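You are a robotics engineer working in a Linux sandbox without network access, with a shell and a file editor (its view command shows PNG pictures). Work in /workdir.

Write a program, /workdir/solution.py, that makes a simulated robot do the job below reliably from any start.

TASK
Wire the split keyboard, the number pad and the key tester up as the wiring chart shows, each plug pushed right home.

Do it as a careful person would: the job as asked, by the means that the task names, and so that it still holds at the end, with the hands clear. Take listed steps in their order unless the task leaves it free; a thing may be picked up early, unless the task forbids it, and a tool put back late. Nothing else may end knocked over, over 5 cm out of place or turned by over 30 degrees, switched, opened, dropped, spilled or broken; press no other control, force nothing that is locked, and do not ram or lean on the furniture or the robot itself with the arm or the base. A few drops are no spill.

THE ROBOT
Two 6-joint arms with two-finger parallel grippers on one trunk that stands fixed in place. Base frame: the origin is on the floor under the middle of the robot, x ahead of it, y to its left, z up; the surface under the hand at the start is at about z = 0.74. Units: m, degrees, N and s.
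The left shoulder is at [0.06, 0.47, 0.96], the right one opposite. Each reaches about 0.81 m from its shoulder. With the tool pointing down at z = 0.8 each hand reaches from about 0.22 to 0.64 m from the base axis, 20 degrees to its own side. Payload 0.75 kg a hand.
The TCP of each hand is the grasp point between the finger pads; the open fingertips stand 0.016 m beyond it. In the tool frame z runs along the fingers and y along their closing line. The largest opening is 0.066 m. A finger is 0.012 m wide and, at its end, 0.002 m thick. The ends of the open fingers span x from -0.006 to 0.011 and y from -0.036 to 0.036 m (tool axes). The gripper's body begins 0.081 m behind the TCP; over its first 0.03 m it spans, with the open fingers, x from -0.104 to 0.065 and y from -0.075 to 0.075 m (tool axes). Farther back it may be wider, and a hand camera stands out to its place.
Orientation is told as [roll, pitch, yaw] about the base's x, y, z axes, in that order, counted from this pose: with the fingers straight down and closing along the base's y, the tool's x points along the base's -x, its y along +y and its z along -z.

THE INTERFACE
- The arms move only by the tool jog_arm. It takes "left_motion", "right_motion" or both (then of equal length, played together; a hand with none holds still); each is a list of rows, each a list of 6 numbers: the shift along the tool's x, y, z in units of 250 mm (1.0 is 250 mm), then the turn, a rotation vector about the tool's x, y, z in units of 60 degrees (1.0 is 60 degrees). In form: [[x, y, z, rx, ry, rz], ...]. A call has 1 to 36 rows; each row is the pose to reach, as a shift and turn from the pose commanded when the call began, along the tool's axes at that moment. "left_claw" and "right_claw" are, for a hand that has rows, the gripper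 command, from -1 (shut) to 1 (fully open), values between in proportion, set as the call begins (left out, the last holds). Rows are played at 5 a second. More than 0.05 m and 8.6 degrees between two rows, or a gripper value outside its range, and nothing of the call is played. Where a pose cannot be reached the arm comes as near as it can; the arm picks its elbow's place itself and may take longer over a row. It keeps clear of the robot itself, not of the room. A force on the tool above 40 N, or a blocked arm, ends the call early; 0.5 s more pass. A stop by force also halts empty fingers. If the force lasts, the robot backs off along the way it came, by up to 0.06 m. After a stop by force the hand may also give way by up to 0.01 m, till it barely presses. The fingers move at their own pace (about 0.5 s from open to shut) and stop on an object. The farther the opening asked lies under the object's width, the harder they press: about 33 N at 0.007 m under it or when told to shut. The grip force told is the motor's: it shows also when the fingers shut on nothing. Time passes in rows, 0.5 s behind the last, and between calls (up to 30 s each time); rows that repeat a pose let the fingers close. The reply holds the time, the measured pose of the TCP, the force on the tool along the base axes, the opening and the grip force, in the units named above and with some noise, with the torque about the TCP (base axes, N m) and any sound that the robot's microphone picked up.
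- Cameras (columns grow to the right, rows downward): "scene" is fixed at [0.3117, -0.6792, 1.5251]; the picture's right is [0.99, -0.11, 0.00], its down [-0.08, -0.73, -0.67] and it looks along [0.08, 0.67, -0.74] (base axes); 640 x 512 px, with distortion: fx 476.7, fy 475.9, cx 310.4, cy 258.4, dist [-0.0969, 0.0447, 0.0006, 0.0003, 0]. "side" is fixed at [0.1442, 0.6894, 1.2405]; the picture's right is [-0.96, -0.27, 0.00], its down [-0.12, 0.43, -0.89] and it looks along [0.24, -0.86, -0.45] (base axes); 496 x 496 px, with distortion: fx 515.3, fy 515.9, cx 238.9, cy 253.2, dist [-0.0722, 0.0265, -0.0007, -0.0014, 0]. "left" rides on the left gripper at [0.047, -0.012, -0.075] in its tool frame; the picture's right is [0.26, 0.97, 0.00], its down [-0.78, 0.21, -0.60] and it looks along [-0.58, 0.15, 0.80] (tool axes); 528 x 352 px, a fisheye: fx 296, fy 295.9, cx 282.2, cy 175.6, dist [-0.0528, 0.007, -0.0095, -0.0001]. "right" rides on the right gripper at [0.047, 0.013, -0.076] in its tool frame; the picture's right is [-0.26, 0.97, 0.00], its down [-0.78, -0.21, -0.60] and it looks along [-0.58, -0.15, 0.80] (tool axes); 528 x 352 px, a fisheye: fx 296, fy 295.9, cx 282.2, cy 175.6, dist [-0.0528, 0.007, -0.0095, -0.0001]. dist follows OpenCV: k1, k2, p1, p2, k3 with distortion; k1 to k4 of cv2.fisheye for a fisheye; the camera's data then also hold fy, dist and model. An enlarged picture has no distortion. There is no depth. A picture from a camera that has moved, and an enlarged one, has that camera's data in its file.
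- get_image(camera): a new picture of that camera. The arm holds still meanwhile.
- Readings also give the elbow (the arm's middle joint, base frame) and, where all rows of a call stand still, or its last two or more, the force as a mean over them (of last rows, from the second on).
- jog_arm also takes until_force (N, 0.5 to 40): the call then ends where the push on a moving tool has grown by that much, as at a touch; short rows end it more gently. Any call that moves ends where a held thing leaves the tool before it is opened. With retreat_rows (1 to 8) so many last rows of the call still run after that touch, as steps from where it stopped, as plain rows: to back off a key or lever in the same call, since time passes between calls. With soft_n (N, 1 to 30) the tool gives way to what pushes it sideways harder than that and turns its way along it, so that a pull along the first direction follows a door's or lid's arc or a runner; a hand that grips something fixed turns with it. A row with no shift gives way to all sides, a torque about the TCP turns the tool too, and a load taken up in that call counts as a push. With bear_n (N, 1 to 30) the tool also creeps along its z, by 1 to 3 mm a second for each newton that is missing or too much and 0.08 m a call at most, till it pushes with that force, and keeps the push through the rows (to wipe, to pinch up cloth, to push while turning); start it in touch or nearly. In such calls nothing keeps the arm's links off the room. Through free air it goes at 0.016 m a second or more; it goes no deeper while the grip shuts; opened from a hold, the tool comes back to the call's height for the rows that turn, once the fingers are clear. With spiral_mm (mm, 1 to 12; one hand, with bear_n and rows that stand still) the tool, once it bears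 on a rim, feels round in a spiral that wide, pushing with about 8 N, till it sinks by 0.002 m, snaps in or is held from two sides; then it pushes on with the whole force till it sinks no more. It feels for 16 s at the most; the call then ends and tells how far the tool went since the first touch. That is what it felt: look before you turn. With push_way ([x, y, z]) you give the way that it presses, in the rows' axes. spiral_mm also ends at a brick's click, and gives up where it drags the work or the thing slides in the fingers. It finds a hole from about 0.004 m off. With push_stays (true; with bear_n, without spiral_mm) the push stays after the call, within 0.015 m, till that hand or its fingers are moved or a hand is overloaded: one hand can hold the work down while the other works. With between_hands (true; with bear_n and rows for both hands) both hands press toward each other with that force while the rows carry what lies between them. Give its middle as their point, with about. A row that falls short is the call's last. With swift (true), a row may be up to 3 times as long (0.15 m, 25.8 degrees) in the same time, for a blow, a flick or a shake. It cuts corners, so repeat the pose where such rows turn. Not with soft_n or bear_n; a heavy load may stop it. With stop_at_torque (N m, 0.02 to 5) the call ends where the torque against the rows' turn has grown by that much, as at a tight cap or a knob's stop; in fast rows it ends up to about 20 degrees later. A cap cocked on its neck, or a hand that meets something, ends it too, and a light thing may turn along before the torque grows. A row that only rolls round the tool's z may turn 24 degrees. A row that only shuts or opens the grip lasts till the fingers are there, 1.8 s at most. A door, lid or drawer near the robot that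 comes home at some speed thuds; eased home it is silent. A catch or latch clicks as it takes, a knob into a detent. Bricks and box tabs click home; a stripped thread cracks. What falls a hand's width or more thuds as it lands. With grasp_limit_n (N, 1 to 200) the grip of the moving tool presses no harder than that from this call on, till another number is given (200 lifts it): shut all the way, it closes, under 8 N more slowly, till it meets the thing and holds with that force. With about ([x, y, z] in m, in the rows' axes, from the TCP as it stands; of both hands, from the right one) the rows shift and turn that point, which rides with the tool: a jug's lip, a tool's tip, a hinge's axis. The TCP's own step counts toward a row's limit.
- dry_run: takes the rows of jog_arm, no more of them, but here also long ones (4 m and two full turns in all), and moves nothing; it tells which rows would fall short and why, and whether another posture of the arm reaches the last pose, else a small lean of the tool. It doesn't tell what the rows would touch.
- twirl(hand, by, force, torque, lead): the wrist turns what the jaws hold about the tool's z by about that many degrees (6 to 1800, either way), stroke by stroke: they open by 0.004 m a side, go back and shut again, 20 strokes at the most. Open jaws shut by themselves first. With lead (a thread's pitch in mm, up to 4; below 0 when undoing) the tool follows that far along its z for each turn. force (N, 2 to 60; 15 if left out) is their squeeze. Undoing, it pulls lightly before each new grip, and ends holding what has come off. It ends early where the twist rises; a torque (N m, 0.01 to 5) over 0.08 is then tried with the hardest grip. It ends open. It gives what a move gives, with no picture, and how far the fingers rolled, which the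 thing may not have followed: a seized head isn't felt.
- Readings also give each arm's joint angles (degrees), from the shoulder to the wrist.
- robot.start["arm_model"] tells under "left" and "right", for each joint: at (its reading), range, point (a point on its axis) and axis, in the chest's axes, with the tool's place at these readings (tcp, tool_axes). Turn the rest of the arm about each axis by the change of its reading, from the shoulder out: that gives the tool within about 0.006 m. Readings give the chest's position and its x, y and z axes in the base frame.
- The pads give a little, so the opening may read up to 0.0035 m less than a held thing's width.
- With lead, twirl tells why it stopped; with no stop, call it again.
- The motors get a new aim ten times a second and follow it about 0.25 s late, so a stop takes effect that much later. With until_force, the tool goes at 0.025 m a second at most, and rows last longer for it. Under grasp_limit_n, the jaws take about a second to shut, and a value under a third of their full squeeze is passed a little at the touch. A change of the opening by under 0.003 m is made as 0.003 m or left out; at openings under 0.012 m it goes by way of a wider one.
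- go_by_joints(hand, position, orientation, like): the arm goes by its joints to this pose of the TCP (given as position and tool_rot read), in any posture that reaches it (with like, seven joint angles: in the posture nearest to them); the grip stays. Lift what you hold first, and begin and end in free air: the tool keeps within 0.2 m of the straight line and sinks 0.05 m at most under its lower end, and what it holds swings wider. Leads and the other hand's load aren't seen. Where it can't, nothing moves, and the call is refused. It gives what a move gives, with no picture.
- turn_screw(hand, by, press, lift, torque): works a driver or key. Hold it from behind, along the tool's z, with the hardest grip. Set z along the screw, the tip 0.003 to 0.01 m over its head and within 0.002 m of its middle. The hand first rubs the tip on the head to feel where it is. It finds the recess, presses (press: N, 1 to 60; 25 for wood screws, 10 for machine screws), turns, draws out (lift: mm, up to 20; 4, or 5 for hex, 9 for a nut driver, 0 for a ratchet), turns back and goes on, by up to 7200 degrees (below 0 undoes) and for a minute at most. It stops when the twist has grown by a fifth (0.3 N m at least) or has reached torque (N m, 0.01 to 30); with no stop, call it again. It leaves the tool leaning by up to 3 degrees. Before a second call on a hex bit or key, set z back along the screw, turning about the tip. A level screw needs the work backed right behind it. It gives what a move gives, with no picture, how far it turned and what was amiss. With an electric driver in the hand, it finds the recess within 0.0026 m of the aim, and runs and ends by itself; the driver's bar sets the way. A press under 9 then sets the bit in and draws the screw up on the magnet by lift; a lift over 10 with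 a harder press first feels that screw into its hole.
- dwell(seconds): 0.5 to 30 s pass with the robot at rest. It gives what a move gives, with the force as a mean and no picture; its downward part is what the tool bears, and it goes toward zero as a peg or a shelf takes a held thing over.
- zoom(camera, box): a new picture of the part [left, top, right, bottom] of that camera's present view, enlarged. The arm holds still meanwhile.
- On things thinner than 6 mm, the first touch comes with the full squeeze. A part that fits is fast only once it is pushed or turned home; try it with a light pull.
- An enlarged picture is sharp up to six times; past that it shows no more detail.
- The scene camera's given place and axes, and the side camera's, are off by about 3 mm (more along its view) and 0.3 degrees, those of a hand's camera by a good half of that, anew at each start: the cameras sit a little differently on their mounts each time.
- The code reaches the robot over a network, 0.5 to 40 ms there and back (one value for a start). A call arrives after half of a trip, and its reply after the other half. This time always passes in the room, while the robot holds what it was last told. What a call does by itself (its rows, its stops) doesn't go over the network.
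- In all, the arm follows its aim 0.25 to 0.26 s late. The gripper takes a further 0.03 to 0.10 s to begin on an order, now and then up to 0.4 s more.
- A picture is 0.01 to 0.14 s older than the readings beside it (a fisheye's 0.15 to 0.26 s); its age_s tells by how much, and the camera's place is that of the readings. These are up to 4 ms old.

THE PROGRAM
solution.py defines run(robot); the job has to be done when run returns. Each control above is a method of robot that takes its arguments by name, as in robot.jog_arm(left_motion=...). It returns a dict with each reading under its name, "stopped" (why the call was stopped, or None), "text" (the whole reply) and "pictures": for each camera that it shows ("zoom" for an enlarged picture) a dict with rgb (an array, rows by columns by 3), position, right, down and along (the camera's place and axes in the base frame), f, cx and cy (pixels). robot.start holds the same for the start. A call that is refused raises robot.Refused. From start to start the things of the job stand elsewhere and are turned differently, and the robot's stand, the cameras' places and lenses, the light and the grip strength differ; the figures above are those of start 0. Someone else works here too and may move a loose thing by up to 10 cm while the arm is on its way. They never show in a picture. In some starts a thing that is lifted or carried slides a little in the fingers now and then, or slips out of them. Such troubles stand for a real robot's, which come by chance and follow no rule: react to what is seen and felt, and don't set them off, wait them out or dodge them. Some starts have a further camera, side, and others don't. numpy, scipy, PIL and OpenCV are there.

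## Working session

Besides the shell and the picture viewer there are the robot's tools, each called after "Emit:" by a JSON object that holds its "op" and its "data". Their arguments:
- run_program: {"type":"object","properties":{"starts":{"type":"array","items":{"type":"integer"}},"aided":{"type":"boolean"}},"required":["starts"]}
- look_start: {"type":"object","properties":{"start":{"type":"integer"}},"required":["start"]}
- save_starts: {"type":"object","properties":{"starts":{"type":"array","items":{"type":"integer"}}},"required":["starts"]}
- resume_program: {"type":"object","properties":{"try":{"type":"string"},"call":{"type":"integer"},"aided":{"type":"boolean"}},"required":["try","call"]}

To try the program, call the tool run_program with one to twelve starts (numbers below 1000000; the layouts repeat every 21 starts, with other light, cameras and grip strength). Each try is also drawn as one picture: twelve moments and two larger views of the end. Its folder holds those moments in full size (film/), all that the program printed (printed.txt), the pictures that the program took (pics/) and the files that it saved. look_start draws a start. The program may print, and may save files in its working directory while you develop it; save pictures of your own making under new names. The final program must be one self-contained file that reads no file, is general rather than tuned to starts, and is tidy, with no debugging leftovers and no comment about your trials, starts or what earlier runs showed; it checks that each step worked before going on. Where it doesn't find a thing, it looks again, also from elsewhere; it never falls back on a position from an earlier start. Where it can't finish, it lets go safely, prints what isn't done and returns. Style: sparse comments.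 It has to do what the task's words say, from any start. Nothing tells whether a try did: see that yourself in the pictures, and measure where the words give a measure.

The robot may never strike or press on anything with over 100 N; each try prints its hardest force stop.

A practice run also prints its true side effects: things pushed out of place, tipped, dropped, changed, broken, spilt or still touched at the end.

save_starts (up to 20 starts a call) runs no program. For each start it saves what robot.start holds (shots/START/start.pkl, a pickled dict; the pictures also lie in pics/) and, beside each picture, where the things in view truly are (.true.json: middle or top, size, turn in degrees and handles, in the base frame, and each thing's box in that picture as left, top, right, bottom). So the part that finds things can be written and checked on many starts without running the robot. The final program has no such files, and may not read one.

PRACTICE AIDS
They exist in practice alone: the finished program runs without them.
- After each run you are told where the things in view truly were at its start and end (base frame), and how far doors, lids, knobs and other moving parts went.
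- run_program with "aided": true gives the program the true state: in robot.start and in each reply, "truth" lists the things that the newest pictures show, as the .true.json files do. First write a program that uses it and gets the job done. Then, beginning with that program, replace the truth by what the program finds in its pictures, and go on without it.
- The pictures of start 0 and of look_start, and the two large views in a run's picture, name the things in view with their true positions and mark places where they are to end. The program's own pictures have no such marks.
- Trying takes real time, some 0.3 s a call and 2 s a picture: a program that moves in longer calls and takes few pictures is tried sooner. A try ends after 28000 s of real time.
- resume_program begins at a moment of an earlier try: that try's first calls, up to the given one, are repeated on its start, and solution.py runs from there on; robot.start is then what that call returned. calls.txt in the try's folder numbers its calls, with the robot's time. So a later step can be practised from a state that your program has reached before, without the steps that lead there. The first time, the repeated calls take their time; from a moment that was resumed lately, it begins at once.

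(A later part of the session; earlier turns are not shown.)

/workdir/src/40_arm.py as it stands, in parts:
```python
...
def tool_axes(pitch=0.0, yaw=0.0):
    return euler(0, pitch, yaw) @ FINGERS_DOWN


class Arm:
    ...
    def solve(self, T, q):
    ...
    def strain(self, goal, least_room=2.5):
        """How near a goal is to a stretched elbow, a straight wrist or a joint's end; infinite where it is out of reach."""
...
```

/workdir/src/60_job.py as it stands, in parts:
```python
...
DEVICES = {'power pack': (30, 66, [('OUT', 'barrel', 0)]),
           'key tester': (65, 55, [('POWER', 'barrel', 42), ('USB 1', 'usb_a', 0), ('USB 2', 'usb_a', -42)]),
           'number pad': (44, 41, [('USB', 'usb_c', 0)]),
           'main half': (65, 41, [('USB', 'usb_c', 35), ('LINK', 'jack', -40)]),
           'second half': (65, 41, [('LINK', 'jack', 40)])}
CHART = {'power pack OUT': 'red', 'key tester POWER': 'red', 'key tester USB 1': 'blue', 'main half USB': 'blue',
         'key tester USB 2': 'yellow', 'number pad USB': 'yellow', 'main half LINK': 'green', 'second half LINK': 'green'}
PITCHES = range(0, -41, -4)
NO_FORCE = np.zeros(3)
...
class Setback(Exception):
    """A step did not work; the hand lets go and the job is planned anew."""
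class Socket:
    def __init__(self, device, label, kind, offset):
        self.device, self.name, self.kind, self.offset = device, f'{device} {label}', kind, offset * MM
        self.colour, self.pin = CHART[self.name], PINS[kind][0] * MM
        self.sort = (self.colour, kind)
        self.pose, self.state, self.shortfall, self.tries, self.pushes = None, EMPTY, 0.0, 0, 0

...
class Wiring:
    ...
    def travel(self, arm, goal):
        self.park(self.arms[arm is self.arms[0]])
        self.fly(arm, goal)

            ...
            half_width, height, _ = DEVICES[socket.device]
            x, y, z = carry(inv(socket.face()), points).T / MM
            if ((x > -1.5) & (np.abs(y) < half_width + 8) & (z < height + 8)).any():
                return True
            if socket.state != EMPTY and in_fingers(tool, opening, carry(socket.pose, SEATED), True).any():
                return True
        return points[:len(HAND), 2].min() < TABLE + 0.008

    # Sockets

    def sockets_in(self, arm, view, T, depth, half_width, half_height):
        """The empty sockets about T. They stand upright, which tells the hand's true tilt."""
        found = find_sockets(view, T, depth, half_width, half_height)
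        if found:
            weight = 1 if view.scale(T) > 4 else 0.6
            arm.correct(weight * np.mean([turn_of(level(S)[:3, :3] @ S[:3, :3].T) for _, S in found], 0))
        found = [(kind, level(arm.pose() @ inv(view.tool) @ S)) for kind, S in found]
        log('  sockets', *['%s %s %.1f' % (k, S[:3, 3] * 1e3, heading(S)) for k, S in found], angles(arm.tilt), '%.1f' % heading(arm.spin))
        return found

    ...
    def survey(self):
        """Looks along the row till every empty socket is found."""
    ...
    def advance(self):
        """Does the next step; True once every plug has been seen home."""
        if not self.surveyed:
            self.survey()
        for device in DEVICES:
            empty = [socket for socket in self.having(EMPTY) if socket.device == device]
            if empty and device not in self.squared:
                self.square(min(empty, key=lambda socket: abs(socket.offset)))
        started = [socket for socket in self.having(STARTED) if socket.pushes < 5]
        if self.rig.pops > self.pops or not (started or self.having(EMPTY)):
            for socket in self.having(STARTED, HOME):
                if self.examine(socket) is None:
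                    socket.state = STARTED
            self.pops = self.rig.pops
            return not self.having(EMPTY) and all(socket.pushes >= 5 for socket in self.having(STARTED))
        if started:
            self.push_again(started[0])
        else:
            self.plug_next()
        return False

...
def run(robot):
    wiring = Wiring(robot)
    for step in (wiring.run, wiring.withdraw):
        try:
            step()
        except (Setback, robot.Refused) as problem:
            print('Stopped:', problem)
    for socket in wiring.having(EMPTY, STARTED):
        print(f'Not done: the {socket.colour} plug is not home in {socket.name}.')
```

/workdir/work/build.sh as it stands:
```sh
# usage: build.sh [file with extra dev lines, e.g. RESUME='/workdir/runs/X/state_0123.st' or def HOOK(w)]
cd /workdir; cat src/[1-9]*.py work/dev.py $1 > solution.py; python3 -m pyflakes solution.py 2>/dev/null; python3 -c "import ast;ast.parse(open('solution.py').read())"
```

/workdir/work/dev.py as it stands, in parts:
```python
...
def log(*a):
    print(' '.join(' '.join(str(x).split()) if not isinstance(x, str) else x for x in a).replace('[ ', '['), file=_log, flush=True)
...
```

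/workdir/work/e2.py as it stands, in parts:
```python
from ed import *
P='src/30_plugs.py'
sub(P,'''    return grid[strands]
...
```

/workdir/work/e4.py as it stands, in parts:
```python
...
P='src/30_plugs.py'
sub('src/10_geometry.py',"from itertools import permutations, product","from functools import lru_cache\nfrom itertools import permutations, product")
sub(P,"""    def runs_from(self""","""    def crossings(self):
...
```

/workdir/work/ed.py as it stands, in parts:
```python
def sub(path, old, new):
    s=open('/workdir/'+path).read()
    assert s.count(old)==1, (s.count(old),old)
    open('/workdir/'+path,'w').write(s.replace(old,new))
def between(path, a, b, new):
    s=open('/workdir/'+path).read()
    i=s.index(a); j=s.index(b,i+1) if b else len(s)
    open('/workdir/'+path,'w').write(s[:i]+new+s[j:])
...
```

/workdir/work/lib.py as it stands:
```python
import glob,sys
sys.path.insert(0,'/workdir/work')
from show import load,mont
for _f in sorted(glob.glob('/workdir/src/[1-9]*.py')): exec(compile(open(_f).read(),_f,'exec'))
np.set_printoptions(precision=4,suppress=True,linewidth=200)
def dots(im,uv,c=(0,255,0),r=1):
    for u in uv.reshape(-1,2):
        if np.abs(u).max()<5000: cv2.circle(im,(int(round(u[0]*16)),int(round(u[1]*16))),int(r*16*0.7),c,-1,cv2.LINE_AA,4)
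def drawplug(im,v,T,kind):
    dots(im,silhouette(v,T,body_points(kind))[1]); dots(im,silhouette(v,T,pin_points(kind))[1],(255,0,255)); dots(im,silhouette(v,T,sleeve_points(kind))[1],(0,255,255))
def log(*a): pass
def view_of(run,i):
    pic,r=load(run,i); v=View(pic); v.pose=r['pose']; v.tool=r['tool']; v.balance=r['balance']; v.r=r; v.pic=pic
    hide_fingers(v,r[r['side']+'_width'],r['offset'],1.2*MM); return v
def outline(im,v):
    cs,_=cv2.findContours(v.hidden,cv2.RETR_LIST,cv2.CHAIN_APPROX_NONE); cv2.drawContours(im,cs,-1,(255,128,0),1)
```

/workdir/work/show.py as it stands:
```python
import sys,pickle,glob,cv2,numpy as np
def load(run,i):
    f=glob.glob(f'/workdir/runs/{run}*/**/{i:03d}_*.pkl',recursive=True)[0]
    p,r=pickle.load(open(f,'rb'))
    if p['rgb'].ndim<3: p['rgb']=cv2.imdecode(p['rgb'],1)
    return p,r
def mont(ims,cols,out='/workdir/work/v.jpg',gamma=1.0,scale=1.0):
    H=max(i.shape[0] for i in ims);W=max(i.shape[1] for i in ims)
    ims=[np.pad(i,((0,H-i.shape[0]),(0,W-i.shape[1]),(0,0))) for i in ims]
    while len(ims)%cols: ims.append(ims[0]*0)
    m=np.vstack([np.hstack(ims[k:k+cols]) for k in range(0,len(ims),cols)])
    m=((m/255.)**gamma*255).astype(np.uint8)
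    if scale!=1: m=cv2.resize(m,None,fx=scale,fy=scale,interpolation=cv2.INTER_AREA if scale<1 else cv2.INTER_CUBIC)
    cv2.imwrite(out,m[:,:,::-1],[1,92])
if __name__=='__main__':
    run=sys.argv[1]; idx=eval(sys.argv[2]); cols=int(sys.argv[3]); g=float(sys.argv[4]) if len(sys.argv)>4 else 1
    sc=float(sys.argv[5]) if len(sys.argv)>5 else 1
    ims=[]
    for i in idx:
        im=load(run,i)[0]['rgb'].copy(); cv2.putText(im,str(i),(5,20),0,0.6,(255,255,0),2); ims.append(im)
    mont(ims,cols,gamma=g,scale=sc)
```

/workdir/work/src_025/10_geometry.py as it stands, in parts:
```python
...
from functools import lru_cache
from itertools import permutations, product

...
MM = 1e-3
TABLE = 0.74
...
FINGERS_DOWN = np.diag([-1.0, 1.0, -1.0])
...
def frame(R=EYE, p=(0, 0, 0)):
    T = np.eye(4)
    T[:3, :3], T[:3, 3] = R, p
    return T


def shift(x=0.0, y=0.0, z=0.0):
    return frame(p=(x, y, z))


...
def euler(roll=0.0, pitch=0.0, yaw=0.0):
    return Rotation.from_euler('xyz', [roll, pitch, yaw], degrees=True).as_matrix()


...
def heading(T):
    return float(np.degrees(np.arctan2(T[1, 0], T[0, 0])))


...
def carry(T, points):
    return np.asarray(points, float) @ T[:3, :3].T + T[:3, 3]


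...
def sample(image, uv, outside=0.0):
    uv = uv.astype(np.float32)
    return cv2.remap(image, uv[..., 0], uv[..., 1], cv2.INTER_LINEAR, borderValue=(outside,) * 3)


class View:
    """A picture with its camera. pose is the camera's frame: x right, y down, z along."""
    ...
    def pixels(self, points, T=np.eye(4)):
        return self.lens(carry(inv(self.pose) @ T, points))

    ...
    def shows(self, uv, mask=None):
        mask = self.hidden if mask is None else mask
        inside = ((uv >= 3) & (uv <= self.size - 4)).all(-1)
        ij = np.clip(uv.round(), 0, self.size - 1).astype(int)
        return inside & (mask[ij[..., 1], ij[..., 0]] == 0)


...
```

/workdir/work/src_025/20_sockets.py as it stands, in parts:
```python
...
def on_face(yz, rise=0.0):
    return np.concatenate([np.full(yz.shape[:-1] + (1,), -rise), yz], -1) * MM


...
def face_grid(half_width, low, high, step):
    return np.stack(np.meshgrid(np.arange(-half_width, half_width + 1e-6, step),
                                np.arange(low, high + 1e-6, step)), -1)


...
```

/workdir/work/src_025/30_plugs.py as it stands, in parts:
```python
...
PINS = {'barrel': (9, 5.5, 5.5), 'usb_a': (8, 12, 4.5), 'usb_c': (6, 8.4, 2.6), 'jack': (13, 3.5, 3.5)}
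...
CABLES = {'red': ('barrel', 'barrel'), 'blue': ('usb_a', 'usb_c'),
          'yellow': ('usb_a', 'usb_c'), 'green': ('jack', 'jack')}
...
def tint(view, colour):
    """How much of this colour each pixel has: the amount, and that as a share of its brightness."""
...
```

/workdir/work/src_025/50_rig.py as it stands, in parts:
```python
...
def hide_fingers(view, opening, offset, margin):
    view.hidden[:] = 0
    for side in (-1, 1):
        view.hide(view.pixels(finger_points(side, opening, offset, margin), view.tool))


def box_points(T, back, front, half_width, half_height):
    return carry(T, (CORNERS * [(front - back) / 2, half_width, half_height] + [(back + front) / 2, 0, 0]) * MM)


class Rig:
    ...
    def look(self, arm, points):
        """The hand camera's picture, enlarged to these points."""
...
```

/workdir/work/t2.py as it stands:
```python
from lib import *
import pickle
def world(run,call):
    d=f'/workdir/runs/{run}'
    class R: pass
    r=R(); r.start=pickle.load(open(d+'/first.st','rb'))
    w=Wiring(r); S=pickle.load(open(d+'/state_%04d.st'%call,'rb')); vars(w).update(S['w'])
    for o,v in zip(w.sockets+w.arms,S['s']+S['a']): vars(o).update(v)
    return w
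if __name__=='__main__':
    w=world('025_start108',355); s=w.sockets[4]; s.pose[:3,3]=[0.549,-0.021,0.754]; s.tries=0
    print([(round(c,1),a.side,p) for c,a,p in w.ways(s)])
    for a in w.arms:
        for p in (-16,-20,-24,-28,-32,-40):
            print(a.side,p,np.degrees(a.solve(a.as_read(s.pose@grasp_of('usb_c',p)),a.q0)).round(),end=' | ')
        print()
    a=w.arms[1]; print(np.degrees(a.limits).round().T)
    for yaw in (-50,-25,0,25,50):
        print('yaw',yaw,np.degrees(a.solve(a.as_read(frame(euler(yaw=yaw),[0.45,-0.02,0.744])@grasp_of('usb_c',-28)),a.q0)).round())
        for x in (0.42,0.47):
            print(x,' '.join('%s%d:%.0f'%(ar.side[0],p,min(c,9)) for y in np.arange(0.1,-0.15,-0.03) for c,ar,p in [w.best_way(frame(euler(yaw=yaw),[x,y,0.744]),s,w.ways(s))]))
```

View /workdir/work/v.jpg

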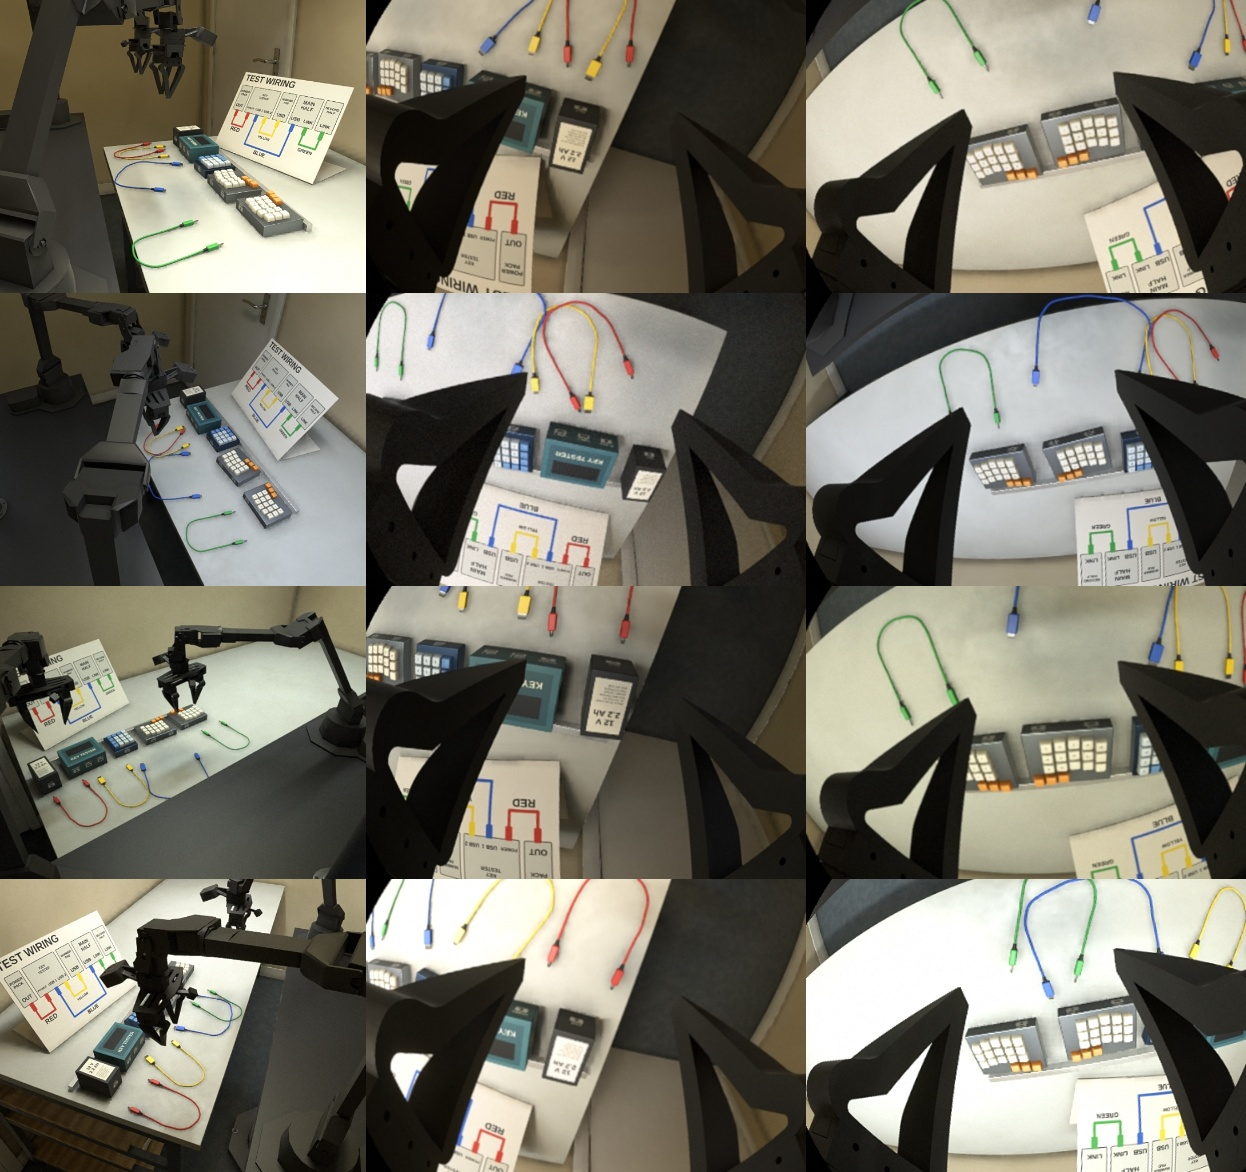

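```bash
cd /workdir/work && cat > t7.py <<'EOF'
from lib import *
import pickle,json
# triangulate the chart's coloured wires from scene and side pictures
for n in range(21):
    s=pickle.load(open(f'/workdir/shots/{n}/start.pkl','rb'))
    things=json.load(open(f'/workdir/shots/{n}/pics/000_scene.true.json'))['things']
    dev={t['name']:t['centre'] for t in things if 'cable' not in t['name'] and 'plug' not in t['name']}
    views=[View(p) for p in s['pictures'].values()]
    for v,c in zip(views,s['pictures']):
        v.name=c
        if c in('left','right'):
            v.tool=frame(euler(*s[c+'_tool_rot'])@FINGERS_DOWN,s[c+'_position']); hide_fingers(v,0.066,0,2*MM)
    best=[]
    yz=face_grid(400,-70,70,3)
    for x in np.arange(0.64,0.86,0.01):
      for lean in (20,30,40):
        for yaw in (-10,-5,0,5,10):
            T=frame(euler(0,lean,yaw),[x,0.05,0.86]); sc=0
            M=[]
            for v in views:
                uv=v.pixels(on_face(yz),T); seen=v.shows(uv)
                M.append(np.array([(sample(tint(v,c)[1],uv)>0.2)&seen for c in CABLES]))
            M=np.array(M).sum(0); sc=(M*(M-1)).sum()
            best.append((sc,x,lean,yaw))
    sc,x,lean,yaw=max(best)
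    T=frame(euler(0,lean,yaw),[x,0.05,0.86])
    v=views[0]; uv=v.pixels(on_face(yz),T); m=(sample(tint(v,'blue')[1],uv)>0.2)&v.shows(uv); P=carry(T,on_face(yz[m]))
    print(n,sc,'%.2f'%x,lean,yaw,np.percentile(P,[3,97],axis=0).round(3).ravel() if len(P) else '', 'rail %.2f'%(max(c[0] for c in dev.values())+0.05), dev.get('key tester'))
EOF
python3 t7.py
```

```text
0 1282 0.72 30 0 [ 0.688 -0.185  0.804  0.732 -0.01   0.88 ] rail 0.59 [0.538, 0.128, 0.767]
1 2246 0.72 30 10 [ 0.67  -0.007  0.799  0.746  0.166  0.891] rail 0.59 [0.538, 0.223, 0.767]
2 2396 0.74 20 10 [ 0.712 -0.05   0.794  0.768  0.131  0.91 ] rail 0.60 [0.546, 0.171, 0.767]
3 5052 0.64 40 10 [ 0.661 -0.22   0.852  0.728 -0.076  0.912] rail 0.65 [0.582, 0.132, 0.767]
4 1334 0.85 20 -10 [ 0.82  -0.007  0.799  0.867  0.163  0.862] rail 0.65 [0.581, 0.167, 0.767]
5 2060 0.79 30 10 [ 0.767 -0.001  0.806  0.808  0.151  0.877] rail 0.64 [0.587, 0.132, 0.767]
6 2090 0.81 30 -10 [ 0.793 -0.017  0.806  0.834  0.135  0.877] rail 0.65 [0.579, 0.167, 0.767]
7 4638 0.74 30 5 [ 0.719 -0.074  0.806  0.757  0.082  0.872] rail 0.60 [0.548, 0.175, 0.767]
8 2548 0.74 30 10 [ 0.724 -0.043  0.849  0.76   0.124  0.872] rail 0.60 [0.542, 0.236, 0.767]
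9 1550 0.80 40 10 [0.772 0.067 0.86  0.817 0.215 0.885] rail 0.60 [0.543, 0.229, 0.767]
10 1734 0.75 20 0 [ 0.728 -0.161  0.8    0.758 -0.003  0.882] rail 0.60 [0.529, 0.123, 0.767]
11 1596 0.76 30 -5 [ 0.731 -0.113  0.81   0.767  0.05   0.875] rail 0.60 [0.539, 0.187, 0.767]
12 2826 0.75 20 5 [0.717 0.055 0.802 0.758 0.211 0.887] rail 0.59 [0.535, 0.182, 0.767]
13 1456 0.65 20 -10 [0.67  0.165 0.853 0.713 0.297 0.918] rail 0.64 [0.581, 0.217, 0.767]
14 1430 0.82 30 10 [0.779 0.072 0.806 0.817 0.235 0.864] rail 0.64 [0.589, 0.232, 0.767]
15 1224 0.81 20 -10 [0.787 0.043 0.797 0.842 0.205 0.876] rail 0.64 [0.593, 0.267, 0.767]
16 1460 0.73 30 -5 [ 0.695 -0.002  0.806  0.747  0.159  0.876] rail 0.60 [0.542, 0.126, 0.767]
17 1588 0.81 40 -10 [ 0.775 -0.084  0.812  0.818  0.08   0.868] rail 0.60 [0.537, 0.121, 0.767]
18 1708 0.74 20 10 [ 0.708 -0.066  0.797  0.762  0.164  0.921] rail 0.60 [0.531, 0.129, 0.767]
19 1024 0.76 40 -5 [ 0.709 -0.119  0.809  0.774  0.059  0.878] rail 0.60 None
20 2044 0.75 40 0 [ 0.709 -0.149  0.811  0.763  0.037  0.875] rail 0.65 [0.577, 0.12, 0.767]
```

```bash
cd /workdir/work && cat > e1.py <<'EOF'
from ed import *
P='src/30_plugs.py'
sub('src/10_geometry.py', "from itertools import permutations, product", "from itertools import groupby, permutations, product")
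open('/workdir/src/35_chart.py','w').write('''

def read_chart(view, board, kinds):
    """The colours of the wires that end at the chart's row of sockets, from left to right; None where it is not clear."""
    votes, colours = Counter(), list(CABLES)
    for slant in (-8, 0, 8):
        uv = view.pixels(on_face(face_grid(360, -120, 120, 2)[:, ::-1]), board @ frame(euler(slant)))
        purity = np.array([sample(tint(view, colour)[1], uv) for colour in colours])
        for line in np.where((purity.max(0) > 0.18) & view.shows(uv), purity.argmax(0), -1):
            runs = [(k, list(run)) for k, run in groupby(range(len(line)), line.__getitem__) if k >= 0]
            wires = [(colours[k], np.mean(run)) for k, run in runs if 2 <= len(run) <= 12]
            for first in range(len(wires) - len(kinds) + 1):
                row, places = zip(*wires[first:first + len(kinds)])
                pairs = sorted((colour, kind) for colour in CABLES for kind in CABLES[colour])
                if sorted(zip(row, kinds)) == pairs and np.diff(places).max() < 1.7 * np.diff(places).min():
                    votes[row] += 1
    return next((row for row, count in votes.items() if count >= max(4, 0.8 * sum(votes.values()))), None)
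''')
between(J, "CHART = {", "PITCHES = ", "")
sub(J, '''        self.colour, self.pin = CHART[self.name], PINS[kind][0] * MM
        self.sort = (self.colour, kind)
''', '''        self.pin, self.colour, self.sort = PINS[kind][0] * MM, None, None
''')
sub(J, '''    # Sockets

''', '''    # The chart and the sockets

    def study_chart(self):
        """Looks at the chart behind the row till it tells which colour goes into which socket."""
        for aim, arm in product((0.12, -0.06, 0.03, 0.24, -0.18), self.arms):
            board = frame(euler(pitch=25), [0.77, aim, TABLE + 0.12])
            place = np.array([0.36, aim / 2 + 0.16 * arm.sign, TABLE + 0.26 - 0.03 * (self.rounds % 3)])
            self.travel(arm, frame(tool_axes(-38, heading(frame(p=place) * 0 + board) + np.degrees(np.arctan2(aim - place[1], 0.41))), place))
            row = read_chart(self.look(arm, box_points(board, 0, 0, 260, 60)), board, [socket.kind for socket in self.sockets])
            log('  chart', arm.side, aim, row)
            if row:
                for socket, colour in zip(self.sockets, row):
                    socket.colour, socket.sort = colour, (colour, socket.kind)
                return
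        raise Setback('the chart cannot be read')

''')
sub(J, "heading(frame(p=place) * 0 + board) + ", "")
sub(J, '''        if not self.surveyed:
            self.survey()
''', '''        if not self.sockets[0].colour:
            self.study_chart()
        if not self.surveyed:
            self.survey()
''')
sub(J, "print(f'Not done: the {socket.colour} plug is not home in {socket.name}.')", "print(f'Not done: no plug is home in {socket.name}.')")
EOF
cat ed.py; python3 e1.py && sh build.sh && echo built; sed -n 1,12p ../src/60_job.py
cat > t7.py <<'EOF'
from t2 import *
import time
kinds=[e[1] for d in DEVICES.values() for e in d[2]]
for n in range(40):
    s=pickle.load(open(f'/workdir/shots/{n}/start.pkl','rb'))
    out=[]
    for c in ('scene','side'):
        if c in s['pictures']:
            t=time.time(); r=read_chart(View(s['pictures'][c]),frame(euler(pitch=25),[0.77,0.05,0.86]),kinds); out.append(''.join(x[0] for x in r) if r else '-')
    print(n,*out,'%.1f'%(time.time()-t),end=' | ')
w=world('026_start110',0)
print()
for aim,arm in product((0.12, -0.06, 0.03, 0.24, -0.18), w.arms):
    place = np.array([0.36, aim / 2 + 0.16 * arm.sign, TABLE + 0.26])
    T=frame(tool_axes(-38,np.degrees(np.arctan2(aim - place[1], 0.41))),place)
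    print(aim,arm.side,np.degrees(arm.solve(T,arm.q0)).round(),arm.strain(T))
EOF
python3 t7.py
```

```text
def sub(path, old, new):
    s=open('/workdir/'+path).read()
    assert s.count(old)==1, (s.count(old),old)
    open('/workdir/'+path,'w').write(s.replace(old,new))
def between(path, a, b, new):
    s=open('/workdir/'+path).read()
    i=s.index(a); j=s.index(b,i+1) if b else len(s)
    open('/workdir/'+path,'w').write(s[:i]+new+s[j:])
J='src/60_job.py'
built


# The row of devices from left to right: half width, height, and the sockets' labels, kinds and places (mm).
DEVICES = {'power pack': (30, 66, [('OUT', 'barrel', 0)]),
           'key tester': (65, 55, [('POWER', 'barrel', 42), ('USB 1', 'usb_a', 0), ('USB 2', 'usb_a', -42)]),
           'number pad': (44, 41, [('USB', 'usb_c', 0)]),
           'main half': (65, 41, [('USB', 'usb_c', 35), ('LINK', 'jack', -40)]),
           'second half': (65, 41, [('LINK', 'jack', 40)])}
PITCHES = range(0, -41, -4)
NO_FORCE = np.zeros(3)
CARRY_HEIGHT = TABLE + 0.048
EMPTY, STARTED, HOME = range(3)
0 rrbyybgg rrbyybgg 0.1 | 1 - rrbyybgg 0.1 | 2 rrbyybgg - 0.1 | 3 rrbyybgg - 0.1 | 4 rrbyybgg rrbyybgg 0.1 | 5 rrbyybgg rrbyybgg 0.1 | 6 rrbyybgg - 0.1 | 7 rrbyybgg rrbyybgg 0.1 | 8 rrbyybgg - 0.1 | 9 - - 0.1 | 10 rrbyybgg - 0.1 | 11 - rrbyybgg 0.1 | 12 rrbyybgg - 0.1 | 13 rrbyybgg rrbyybgg 0.1 | 14 rrbyybgg - 0.1 | 15 rrbyybgg rrbyybgg 0.1 | 16 rrbyybgg rrbyybgg 0.1 | 17 rrbyybgg rrbyybgg 0.1 | 18 rrbyybgg rrbyybgg 0.1 | 19 rrbyybgg rrbyybgg 0.1 | 20 rrbyybgg rrbyybgg 0.1 | 21 rrbyybgg rrbyybgg 0.1 | 22 rrbyybgg rrbyybgg 0.1 | 23 rrbyybgg rrbyybgg 0.1 | 24 rrbyybgg rrbyybgg 0.1 | 25 rrbyybgg - 0.1 | 26 rrbyybgg - 0.1 | 27 rrbyybgg - 0.1 | 28 rrbyybgg rrbyybgg 0.1 | 29 - rrbyybgg 0.1 | 30 rrbyybgg rrbyybgg 0.1 | 31 rrbyybgg rrbyybgg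 0.1 | 32 rrbyybgg - 0.1 | 33 rrbyybgg - 0.1 | 34 rrbyybgg rrbyybgg 0.1 | 35 rrbyybgg rrbyybgg 0.1 | 36 rrbyybgg - 0.1 | 37 rrbyybgg - 0.1 | 38 rrbyybgg - 0.1 | 39 rrbyybgg - 0.1 | 
0.12 left [ 51. -10. 121. -34.  42.  57.] 0.0
0.12 right [ 58.   4. 105. -28.  41.  47.] 0.0
-0.06 left [ 57.   0. 109. -30.  41.  50.] 0.0
-0.06 right [ 53.  -7. 118. -33.  41.  55.] 0.0
0.03 left [ 54.  -5. 116. -32.  41.  54.] 0.0
0.03 right [ 56.  -1. 112. -31.  41.  51.] 0.0
0.24 left [ 45. -17. 128. -35.  44.  60.] 0.0
0.24 right [ 61.  13.  93. -25.  42.  41.] 0.0
-0.18 left [ 60.   8.  99. -27.  41.  44.] 0.0
-0.18 right [ 48. -13. 125. -34.  43.  59.] 0.0
```

```bash
cd /workdir/work && cat > e1.py <<'EOF'
from ed import *
between(J, "    def study_chart(self):", "    def sockets_in(", '''    def chart_views(self):
        """Views of the chart behind the row, each with the board's rough plane: the first pictures, then new ones."""
        board = frame(euler(pitch=25), [0.77, 0.04, TABLE + 0.12])
        for picture in self.rig.robot.start['pictures'].values():
            yield View(picture), board
        for aside, arm in product((0.08, -0.1, 0, 0.2, -0.22), self.arms):
            place = np.array([0.36, aside / 2 + 0.17 * arm.sign, TABLE + 0.26 - 0.03 * (self.rounds % 3)])
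            x, y, _ = carry(board, [0, aside, 0]) - place
            self.travel(arm, frame(tool_axes(-38, np.degrees(np.arctan2(y, x))), place))
            yield self.look(arm, box_points(shift(y=aside) @ board, 0, 0, 260, 60)), shift(y=aside) @ board

    def study_chart(self):
        for view, board in self.chart_views():
            row = read_chart(view, board, [socket.kind for socket in self.sockets])
            log('  chart', row)
            if row:
                for socket, colour in zip(self.sockets, row):
                    socket.colour, socket.sort = colour, (colour, socket.kind)
                return
        raise Setback('the chart cannot be read')

''')
sub('src/35_chart.py', '''    votes, colours = Counter(), list(CABLES)
''', '''    votes, colours = Counter(), list(CABLES)
    ends = sorted((colour, kind) for colour in CABLES for kind in CABLES[colour])
''')
sub('src/35_chart.py', '''                pairs = sorted((colour, kind) for colour in CABLES for kind in CABLES[colour])
''', '')
sub('src/35_chart.py', "== pairs", "== ends")
EOF
python3 e1.py && cat > x.py <<'EOF'
def run(robot):
    w = Wiring(robot); n = len(robot.start['pictures']); out = []
    for k, (view, board) in enumerate(w.chart_views()):
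        r = read_chart(view, board, [s.kind for s in w.sockets])
        out.append(('|' if k == n else '') + (''.join(x[0] for x in r) if r else '-'))
        if k == n + 3: break
    print(*out)
EOF
sh build.sh work/x.py; echo built
```

```text
built
```

Emit:
{"op": "run_program", "data": {"starts": [3,9,13,15,10], "aided": true}}

```text
start 3: the program ran to its end; ended at 25 s after 14 calls; force stops 0; side effects: none; picture: runs/027_start3/film.png
truly, at the start (base frame, m): red cable middle [0.372, 0.125, 0.743]; red plug middle [0.471, 0.165, 0.745], turned -95.0 degrees; red plug middle [0.462, 0.066, 0.745], turned -95.0 degrees; yellow cable middle [0.34, 0.049, 0.744]; yellow plug middle [0.421, 0.122, 0.744], turned -74.0 degrees; yellow plug middle [0.441, 0.022, 0.744], turned -76.0 degrees; blue cable middle [0.354, -0.124, 0.742]; blue plug middle [0.447, -0.017, 0.744], turned -82.0 degrees; blue plug middle [0.471, -0.204, 0.744], turned -82.0 degrees; green cable middle [0.337, -0.328, 0.743]; green plug middle [0.408, -0.245, 0.745], turned -68.0 degrees; green plug middle [0.445, -0.338, 0.745], turned -68.0 degrees; power pack middle [0.576, 0.254, 0.773], turned -82.0 degrees; key tester middle [0.582, 0.132, 0.767], turned -85.0 degrees; number pad middle [0.591, -0.018, 0.761], turned -97.0 degrees; main keyboard half middle [0.598, -0.153, 0.761], turned -90.0 degrees
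truly, at the end (base frame, m): red cable middle [0.372, 0.125, 0.743]; red plug middle [0.471, 0.165, 0.745], turned -95.0 degrees; red plug middle [0.462, 0.066, 0.745], turned -95.0 degrees; yellow cable middle [0.34, 0.049, 0.744]; yellow plug middle [0.421, 0.122, 0.744], turned -74.0 degrees; yellow plug middle [0.441, 0.022, 0.744], turned -76.0 degrees; blue cable middle [0.354, -0.124, 0.742]; blue plug middle [0.447, -0.017, 0.744], turned -82.0 degrees; blue plug middle [0.471, -0.204, 0.744], turned -82.0 degrees; green cable middle [0.337, -0.328, 0.743]; green plug middle [0.408, -0.245, 0.745], turned -68.0 degrees; green plug middle [0.445, -0.338, 0.745], turned -68.0 degrees; second keyboard half middle [0.579, -0.313, 0.761], turned -91.0 degrees; main keyboard half middle [0.598, -0.153, 0.761], turned -90.0 degrees; power pack middle [0.576, 0.254, 0.773], turned -82.0 degrees; number pad middle [0.591, -0.018, 0.761], turned -97.0 degrees
rrbyybgg - - - |- - rrbyybgg -

start 9: the program ran to its end; ended at 26 s after 14 calls; force stops 0; side effects: none; picture: runs/027_start9/film.png
truly, at the start (base frame, m): red cable middle [0.342, 0.295, 0.743]; red plug middle [0.427, 0.359, 0.745], turned -81.0 degrees; red plug middle [0.443, 0.261, 0.745], turned -81.0 degrees; yellow cable middle [0.332, 0.163, 0.743]; yellow plug middle [0.425, 0.216, 0.744], turned -88.0 degrees; yellow plug middle [0.427, 0.116, 0.744], turned -88.0 degrees; blue cable middle [0.272, 0.023, 0.742]; blue plug middle [0.402, 0.079, 0.744], turned -109.0 degrees; blue plug middle [0.341, -0.1, 0.744], turned -109.0 degrees; green cable middle [0.337, -0.27, 0.743]; green plug middle [0.428, -0.211, 0.745], turned -84.0 degrees; green plug middle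 [0.437, -0.31, 0.745], turned -84.0 degrees; power pack middle [0.523, 0.36, 0.773], turned -84.0 degrees; key tester middle [0.543, 0.229, 0.767], turned -88.0 degrees; main keyboard half middle [0.543, -0.058, 0.761], turned -93.0 degrees; number pad middle [0.548, 0.086, 0.761], turned -90.0 degrees
truly, at the end (base frame, m): red cable middle [0.342, 0.295, 0.743]; red plug middle [0.427, 0.359, 0.745], turned -81.0 degrees; red plug middle [0.443, 0.261, 0.745], turned -81.0 degrees; yellow cable middle [0.332, 0.163, 0.743]; yellow plug middle [0.425, 0.216, 0.744], turned -88.0 degrees; yellow plug middle [0.427, 0.116, 0.744], turned -88.0 degrees; blue cable middle [0.272, 0.023, 0.742]; blue plug middle [0.402, 0.079, 0.744], turned -109.0 degrees; blue plug middle [0.341, -0.1, 0.744], turned -109.0 degrees; green cable middle [0.337, -0.27, 0.743]; green plug middle [0.428, -0.211, 0.745], turned -84.0 degrees; green plug middle [0.437, -0.31, 0.745], turned -84.0 degrees; second keyboard half middle [0.548, -0.213, 0.761], turned -90.0 degrees; power pack middle [0.523, 0.36, 0.773], turned -84.0 degrees; main keyboard half middle [0.543, -0.058, 0.761], turned -93.0 degrees; key tester middle [0.543, 0.229, 0.767], turned -88.0 degrees
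- - - - |rrbyybgg rrbyybgg - -

start 13: the program ran to its end; ended at 25 s after 14 calls; force stops 0; side effects: none; picture: runs/027_start13/film.png
truly, at the start (base frame, m): red cable middle [0.313, 0.247, 0.742]; red plug middle [0.41, 0.29, 0.745], turned -94.0 degrees; red plug middle [0.403, 0.19, 0.745], turned -94.0 degrees; yellow cable middle [0.37, 0.181, 0.744]; yellow plug middle [0.474, 0.205, 0.744], turned -105.0 degrees; yellow plug middle [0.446, 0.109, 0.744], turned -105.0 degrees; blue cable middle [0.347, -0.065, 0.743]; blue plug middle [0.413, 0.066, 0.744], turned -66.0 degrees; blue plug middle [0.474, -0.112, 0.744], turned -67.0 degrees; green cable middle [0.323, -0.149, 0.743]; green plug middle [0.432, -0.176, 0.745], turned -128.0 degrees; green plug middle [0.366, -0.242, 0.745], turned -126.0 degrees; key tester middle [0.581, 0.217, 0.767], turned -95.0 degrees; power pack middle [0.576, 0.338, 0.773], turned -84.0 degrees; main keyboard half middle [0.582, -0.048, 0.761], turned -86.0 degrees; second keyboard half middle [0.586, -0.207, 0.761], turned -93.0 degrees
truly, at the end (base frame, m): red cable middle [0.313, 0.247, 0.742]; red plug middle [0.41, 0.29, 0.745], turned -94.0 degrees; red plug middle [0.403, 0.19, 0.745], turned -94.0 degrees; yellow cable middle [0.37, 0.181, 0.744]; yellow plug middle [0.474, 0.205, 0.744], turned -105.0 degrees; yellow plug middle [0.446, 0.109, 0.744], turned -105.0 degrees; blue cable middle [0.347, -0.065, 0.743]; blue plug middle [0.413, 0.066, 0.744], turned -66.0 degrees; blue plug middle [0.474, -0.112, 0.744], turned -67.0 degrees; green cable middle [0.323, -0.149, 0.743]; green plug middle [0.432, -0.176, 0.745], turned -128.0 degrees; green plug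 middle [0.366, -0.242, 0.745], turned -126.0 degrees; second keyboard half middle [0.586, -0.207, 0.761], turned -93.0 degrees; power pack middle [0.576, 0.338, 0.773], turned -84.0 degrees; main keyboard half middle [0.582, -0.048, 0.761], turned -86.0 degrees; key tester middle [0.581, 0.217, 0.767], turned -95.0 degrees
rrbyybgg - - rrbyybgg |- rrbyybgg - -

start 15: the program ran to its end; ended at 26 s after 14 calls; force stops 0; side effects: none; picture: runs/027_start15/film.png
truly, at the start (base frame, m): red cable middle [0.365, 0.399, 0.743]; red plug middle [0.465, 0.437, 0.745], turned -97.0 degrees; red plug middle [0.453, 0.338, 0.745], turned -97.0 degrees; yellow cable middle [0.391, 0.268, 0.743]; yellow plug middle [0.497, 0.269, 0.744], turned -118.0 degrees; yellow plug middle [0.45, 0.181, 0.744], turned -117.0 degrees; blue cable middle [0.366, 0.005, 0.743]; blue plug middle [0.461, 0.111, 0.744], turned -84.0 degrees; blue plug middle [0.48, -0.078, 0.744], turned -84.0 degrees; green cable middle [0.348, -0.035, 0.743]; green plug middle [0.456, -0.025, 0.745], turned -112.0 degrees; green plug middle [0.419, -0.118, 0.745], turned -112.0 degrees; power pack middle [0.589, 0.393, 0.773], turned -93.0 degrees; key tester middle [0.593, 0.267, 0.767], turned -90.0 degrees; main keyboard half middle [0.57, -0.005, 0.761], turned -89.0 degrees; second keyboard half middle [0.58, -0.174, 0.761], turned -91.0 degrees
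truly, at the end (base frame, m): red cable middle [0.365, 0.399, 0.743]; red plug middle [0.465, 0.437, 0.745], turned -97.0 degrees; red plug middle [0.453, 0.338, 0.745], turned -97.0 degrees; yellow cable middle [0.391, 0.268, 0.743]; yellow plug middle [0.497, 0.269, 0.744], turned -118.0 degrees; yellow plug middle [0.45, 0.181, 0.744], turned -117.0 degrees; blue cable middle [0.366, 0.005, 0.743]; blue plug middle [0.461, 0.111, 0.744], turned -84.0 degrees; blue plug middle [0.48, -0.078, 0.744], turned -84.0 degrees; green cable middle [0.348, -0.035, 0.743]; green plug middle [0.456, -0.025, 0.745], turned -112.0 degrees; green plug middle [0.419, -0.118, 0.745], turned -112.0 degrees; second keyboard half middle [0.58, -0.174, 0.761], turned -91.0 degrees; power pack middle [0.589, 0.393, 0.773], turned -93.0 degrees; key tester middle [0.593, 0.267, 0.767], turned -90.0 degrees; main keyboard half middle [0.57, -0.005, 0.761], turned -89.0 degrees
rrbyybgg - - rrbyybgg |- - - -

start 10: the program ran to its end; ended at 24 s after 14 calls; force stops 0; side effects: none; picture: runs/027_start10/film.png
truly, at the start (base frame, m): red cable middle [0.271, 0.157, 0.743]; red plug middle [0.367, 0.2, 0.745], turned -93.0 degrees; red plug middle [0.363, 0.099, 0.746], turned -96.0 degrees; yellow cable middle [0.339, 0.062, 0.744]; yellow plug middle [0.429, 0.106, 0.744], turned -87.0 degrees; yellow plug middle [0.433, 0.006, 0.744], turned -87.0 degrees; blue cable middle [0.275, -0.131, 0.742]; blue plug middle [0.387, -0.043, 0.744], turned -93.0 degrees; blue plug middle [0.374, -0.232, 0.744], turned -93.0 degrees; green cable middle [0.321, -0.312, 0.743]; green plug middle [0.419, -0.264, 0.745], turned -91.0 degrees; green plug middle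 [0.417, -0.364, 0.745], turned -91.0 degrees; power pack middle [0.522, 0.248, 0.773], turned -88.0 degrees; key tester middle [0.529, 0.123, 0.767], turned -98.0 degrees; main keyboard half middle [0.537, -0.148, 0.761], turned -81.0 degrees; number pad middle [0.548, -0.014, 0.761], turned -90.0 degrees
truly, at the end (base frame, m): red cable middle [0.271, 0.157, 0.743]; red plug middle [0.367, 0.2, 0.745], turned -93.0 degrees; red plug middle [0.363, 0.099, 0.746], turned -96.0 degrees; yellow cable middle [0.339, 0.062, 0.744]; yellow plug middle [0.429, 0.106, 0.744], turned -87.0 degrees; yellow plug middle [0.433, 0.006, 0.744], turned -87.0 degrees; blue cable middle [0.275, -0.131, 0.742]; blue plug middle [0.387, -0.043, 0.744], turned -93.0 degrees; blue plug middle [0.374, -0.232, 0.744], turned -93.0 degrees; green cable middle [0.321, -0.312, 0.743]; green plug middle [0.419, -0.264, 0.745], turned -91.0 degrees; green plug middle [0.417, -0.364, 0.745], turned -91.0 degrees; main keyboard half middle [0.537, -0.148, 0.761], turned -81.0 degrees; second keyboard half middle [0.534, -0.31, 0.761], turned -81.0 degrees; power pack middle [0.522, 0.248, 0.773], turned -88.0 degrees; number pad middle [0.548, -0.014, 0.761], turned -90.0 degrees
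rrbyybgg - - - |- - - -
```

```bash
cd /workdir/work && sh build.sh; cat > t7.py <<'EOF'
from lib import *
ims=[]
for run in ('027_start15','027_start10','027_start3'):
    ims.append(np.hstack([cv2.resize(view_of(run,i).rgb.astype(np.uint8),(330,330)) for i in range(4)]))
cv2.imwrite('v.jpg',np.vstack(ims)[...,::-1])
EOF
python3 t7.py
```

```text
(no output)
```

View /workdir/work/v.jpg

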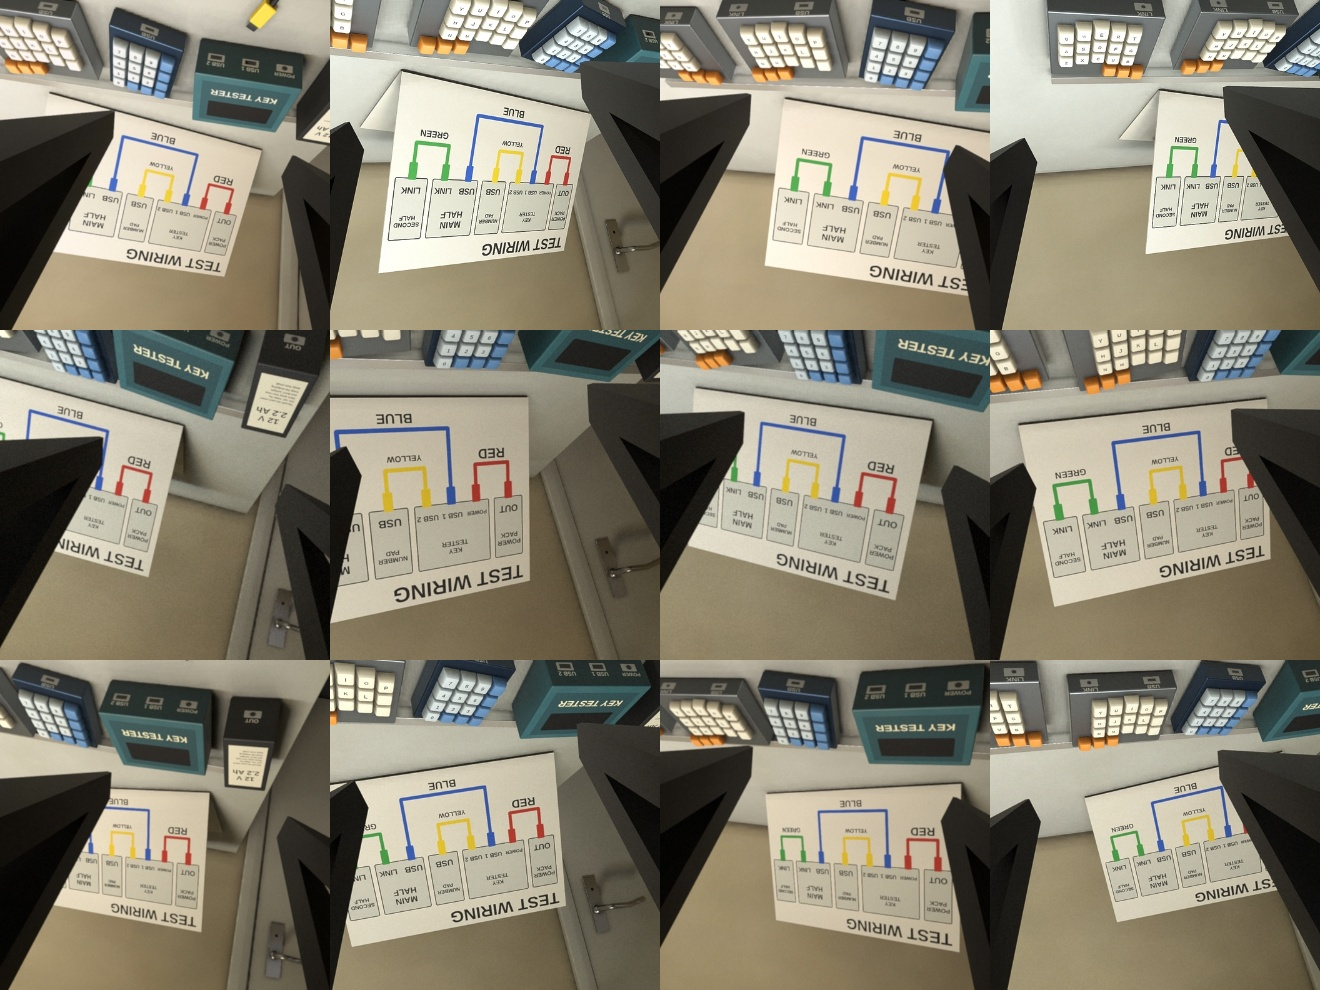

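```bash
cd /workdir/work && cat > e1.py <<'EOF'
from ed import *
sub('src/35_chart.py', "for slant in (-8, 0, 8):", "for slant in range(-18, 19, 6):")
sub(J, "tool_axes(-38, np.degrees(np.arctan2(y, x)))", "tool_axes(-12, np.degrees(np.arctan2(y, x)))")
sub(J, "place = np.array([0.36, aside / 2 + 0.17 * arm.sign, TABLE + 0.26 - 0.03 * (self.rounds % 3)])", "place = np.array([0.32, aside / 2 + 0.15 * arm.sign, TABLE + 0.29 - 0.03 * (self.rounds % 3)])")
EOF
python3 e1.py; cat > t7.py <<'EOF'
from t2 import *
kinds=[e[1] for d in DEVICES.values() for e in d[2]]
for run in ('027_start15','027_start10','027_start3','027_start9','027_start13'):
    print(run,[read_chart(view_of(run,i),frame(euler(pitch=25),[0.77,0.04+(0.08,-0.1)[i//2],0.86]),kinds) is not None for i in range(4)])
for n in range(40):
    s=pickle.load(open(f'/workdir/shots/{n}/start.pkl','rb'))
    out=[]
    for c in s['pictures']:
        r=read_chart(View(s['pictures'][c]),frame(euler(pitch=25),[0.77,0.04,0.86]),kinds); out.append('-' if not r else '+' if ''.join(x[0] for x in r)=='rrbyybgg' else 'WRONG')
    print(n,''.join(out),end=' | ')
w=world('026_start110',0)
print()
for aside,arm in product((0.08, -0.1, 0, 0.2, -0.22), w.arms):
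    place = np.array([0.32, aside / 2 + 0.15 * arm.sign, TABLE + 0.29])
    T=frame(tool_axes(-12,np.degrees(np.arctan2(aside+0.04 - place[1], 0.45))),place)
    print(aside,arm.side,np.degrees(arm.solve(T,arm.q0)).round(),arm.strain(T))
EOF
python3 t7.py
```

```text
027_start15 [False, False, False, False]
027_start10 [False, False, False, False]
027_start3 [False, False, True, False]
027_start9 [True, True, False, False]
027_start13 [False, True, False, False]
0 +--+ | 1 ---+ | 2 +--- | 3 +--- | 4 +--+ | 5 +--+ | 6 +--- | 7 +--+ | 8 +--- | 9 +--- | 10 +--- | 11 +--+ | 12 +--- | 13 +--+ | 14 +--- | 15 +--+ | 16 +-++ | 17 +--+ | 18 +--+ | 19 +--+ | 20 +--+ | 21 +--+ | 22 +--+ | 23 +--+ | 24 +-++ | 25 +--- | 26 +--- | 27 +--- | 28 +--+ | 29 +--+ | 30 +--+ | 31 +--+ | 32 +--- | 33 +--- | 34 +--+ | 35 +--+ | 36 +--+ | 37 +-+- | 38 +--- | 39 +--- | 
0.08 left [51. -1. 98. -8. 74. 44.] 0.0
0.08 right [57. 10. 84. -6. 76. 31.] 0.0
-0.1 left [58. 12. 81. -8. 78. 40.] 0.0
-0.1 right [ 49.  -3. 101.  -7.  73.  34.] 0.0
0 left [55.  4. 91. -8. 75. 42.] 0.0
0 right [54.  4. 92. -6. 74. 32.] 0.0
0.2 left [ 45.  -9. 107.  -9.  74.  46.] 0.0
0.2 right [61. 20. 70. -6. 80. 28.] 0.0
-0.22 left [62. 22. 66. -7. 82. 36.] 0.0
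-0.22 right [ 43. -11. 109.  -7.  72.  34.] 0.0
```

```bash
cd /workdir/work && cat > t7.py <<'EOF'
from t2 import *
ims=[]
for run,i in (('027_start15',1),('027_start10',2),('027_start10',3),('027_start3',1)):
    view=view_of(run,i); board=frame(euler(pitch=25),[0.77,0.04+(0.08,-0.1)[i//2],0.86])
    uv = view.pixels(on_face(face_grid(360, -120, 120, 2)[::-1, ::-1]), board)
    purity = np.array([sample(tint(view, colour)[1], uv) for colour in CABLES])
    L=np.where((purity.max(0) > 0.18) & view.shows(uv), purity.argmax(0), -1)
    pal=np.uint8([[255,0,0],[0,0,255],[255,255,0],[0,255,0],[90,90,90]])
    im=pal[L]; im[~view.shows(uv)]=0
    ims.append(np.hstack([sample(view.rgb,uv).astype(np.uint8),im]))
cv2.imwrite('v.jpg',cv2.resize(np.vstack(ims)[...,::-1],None,fx=1.5,fy=1.5))
EOF
python3 t7.py
```

```text
(no output)
```

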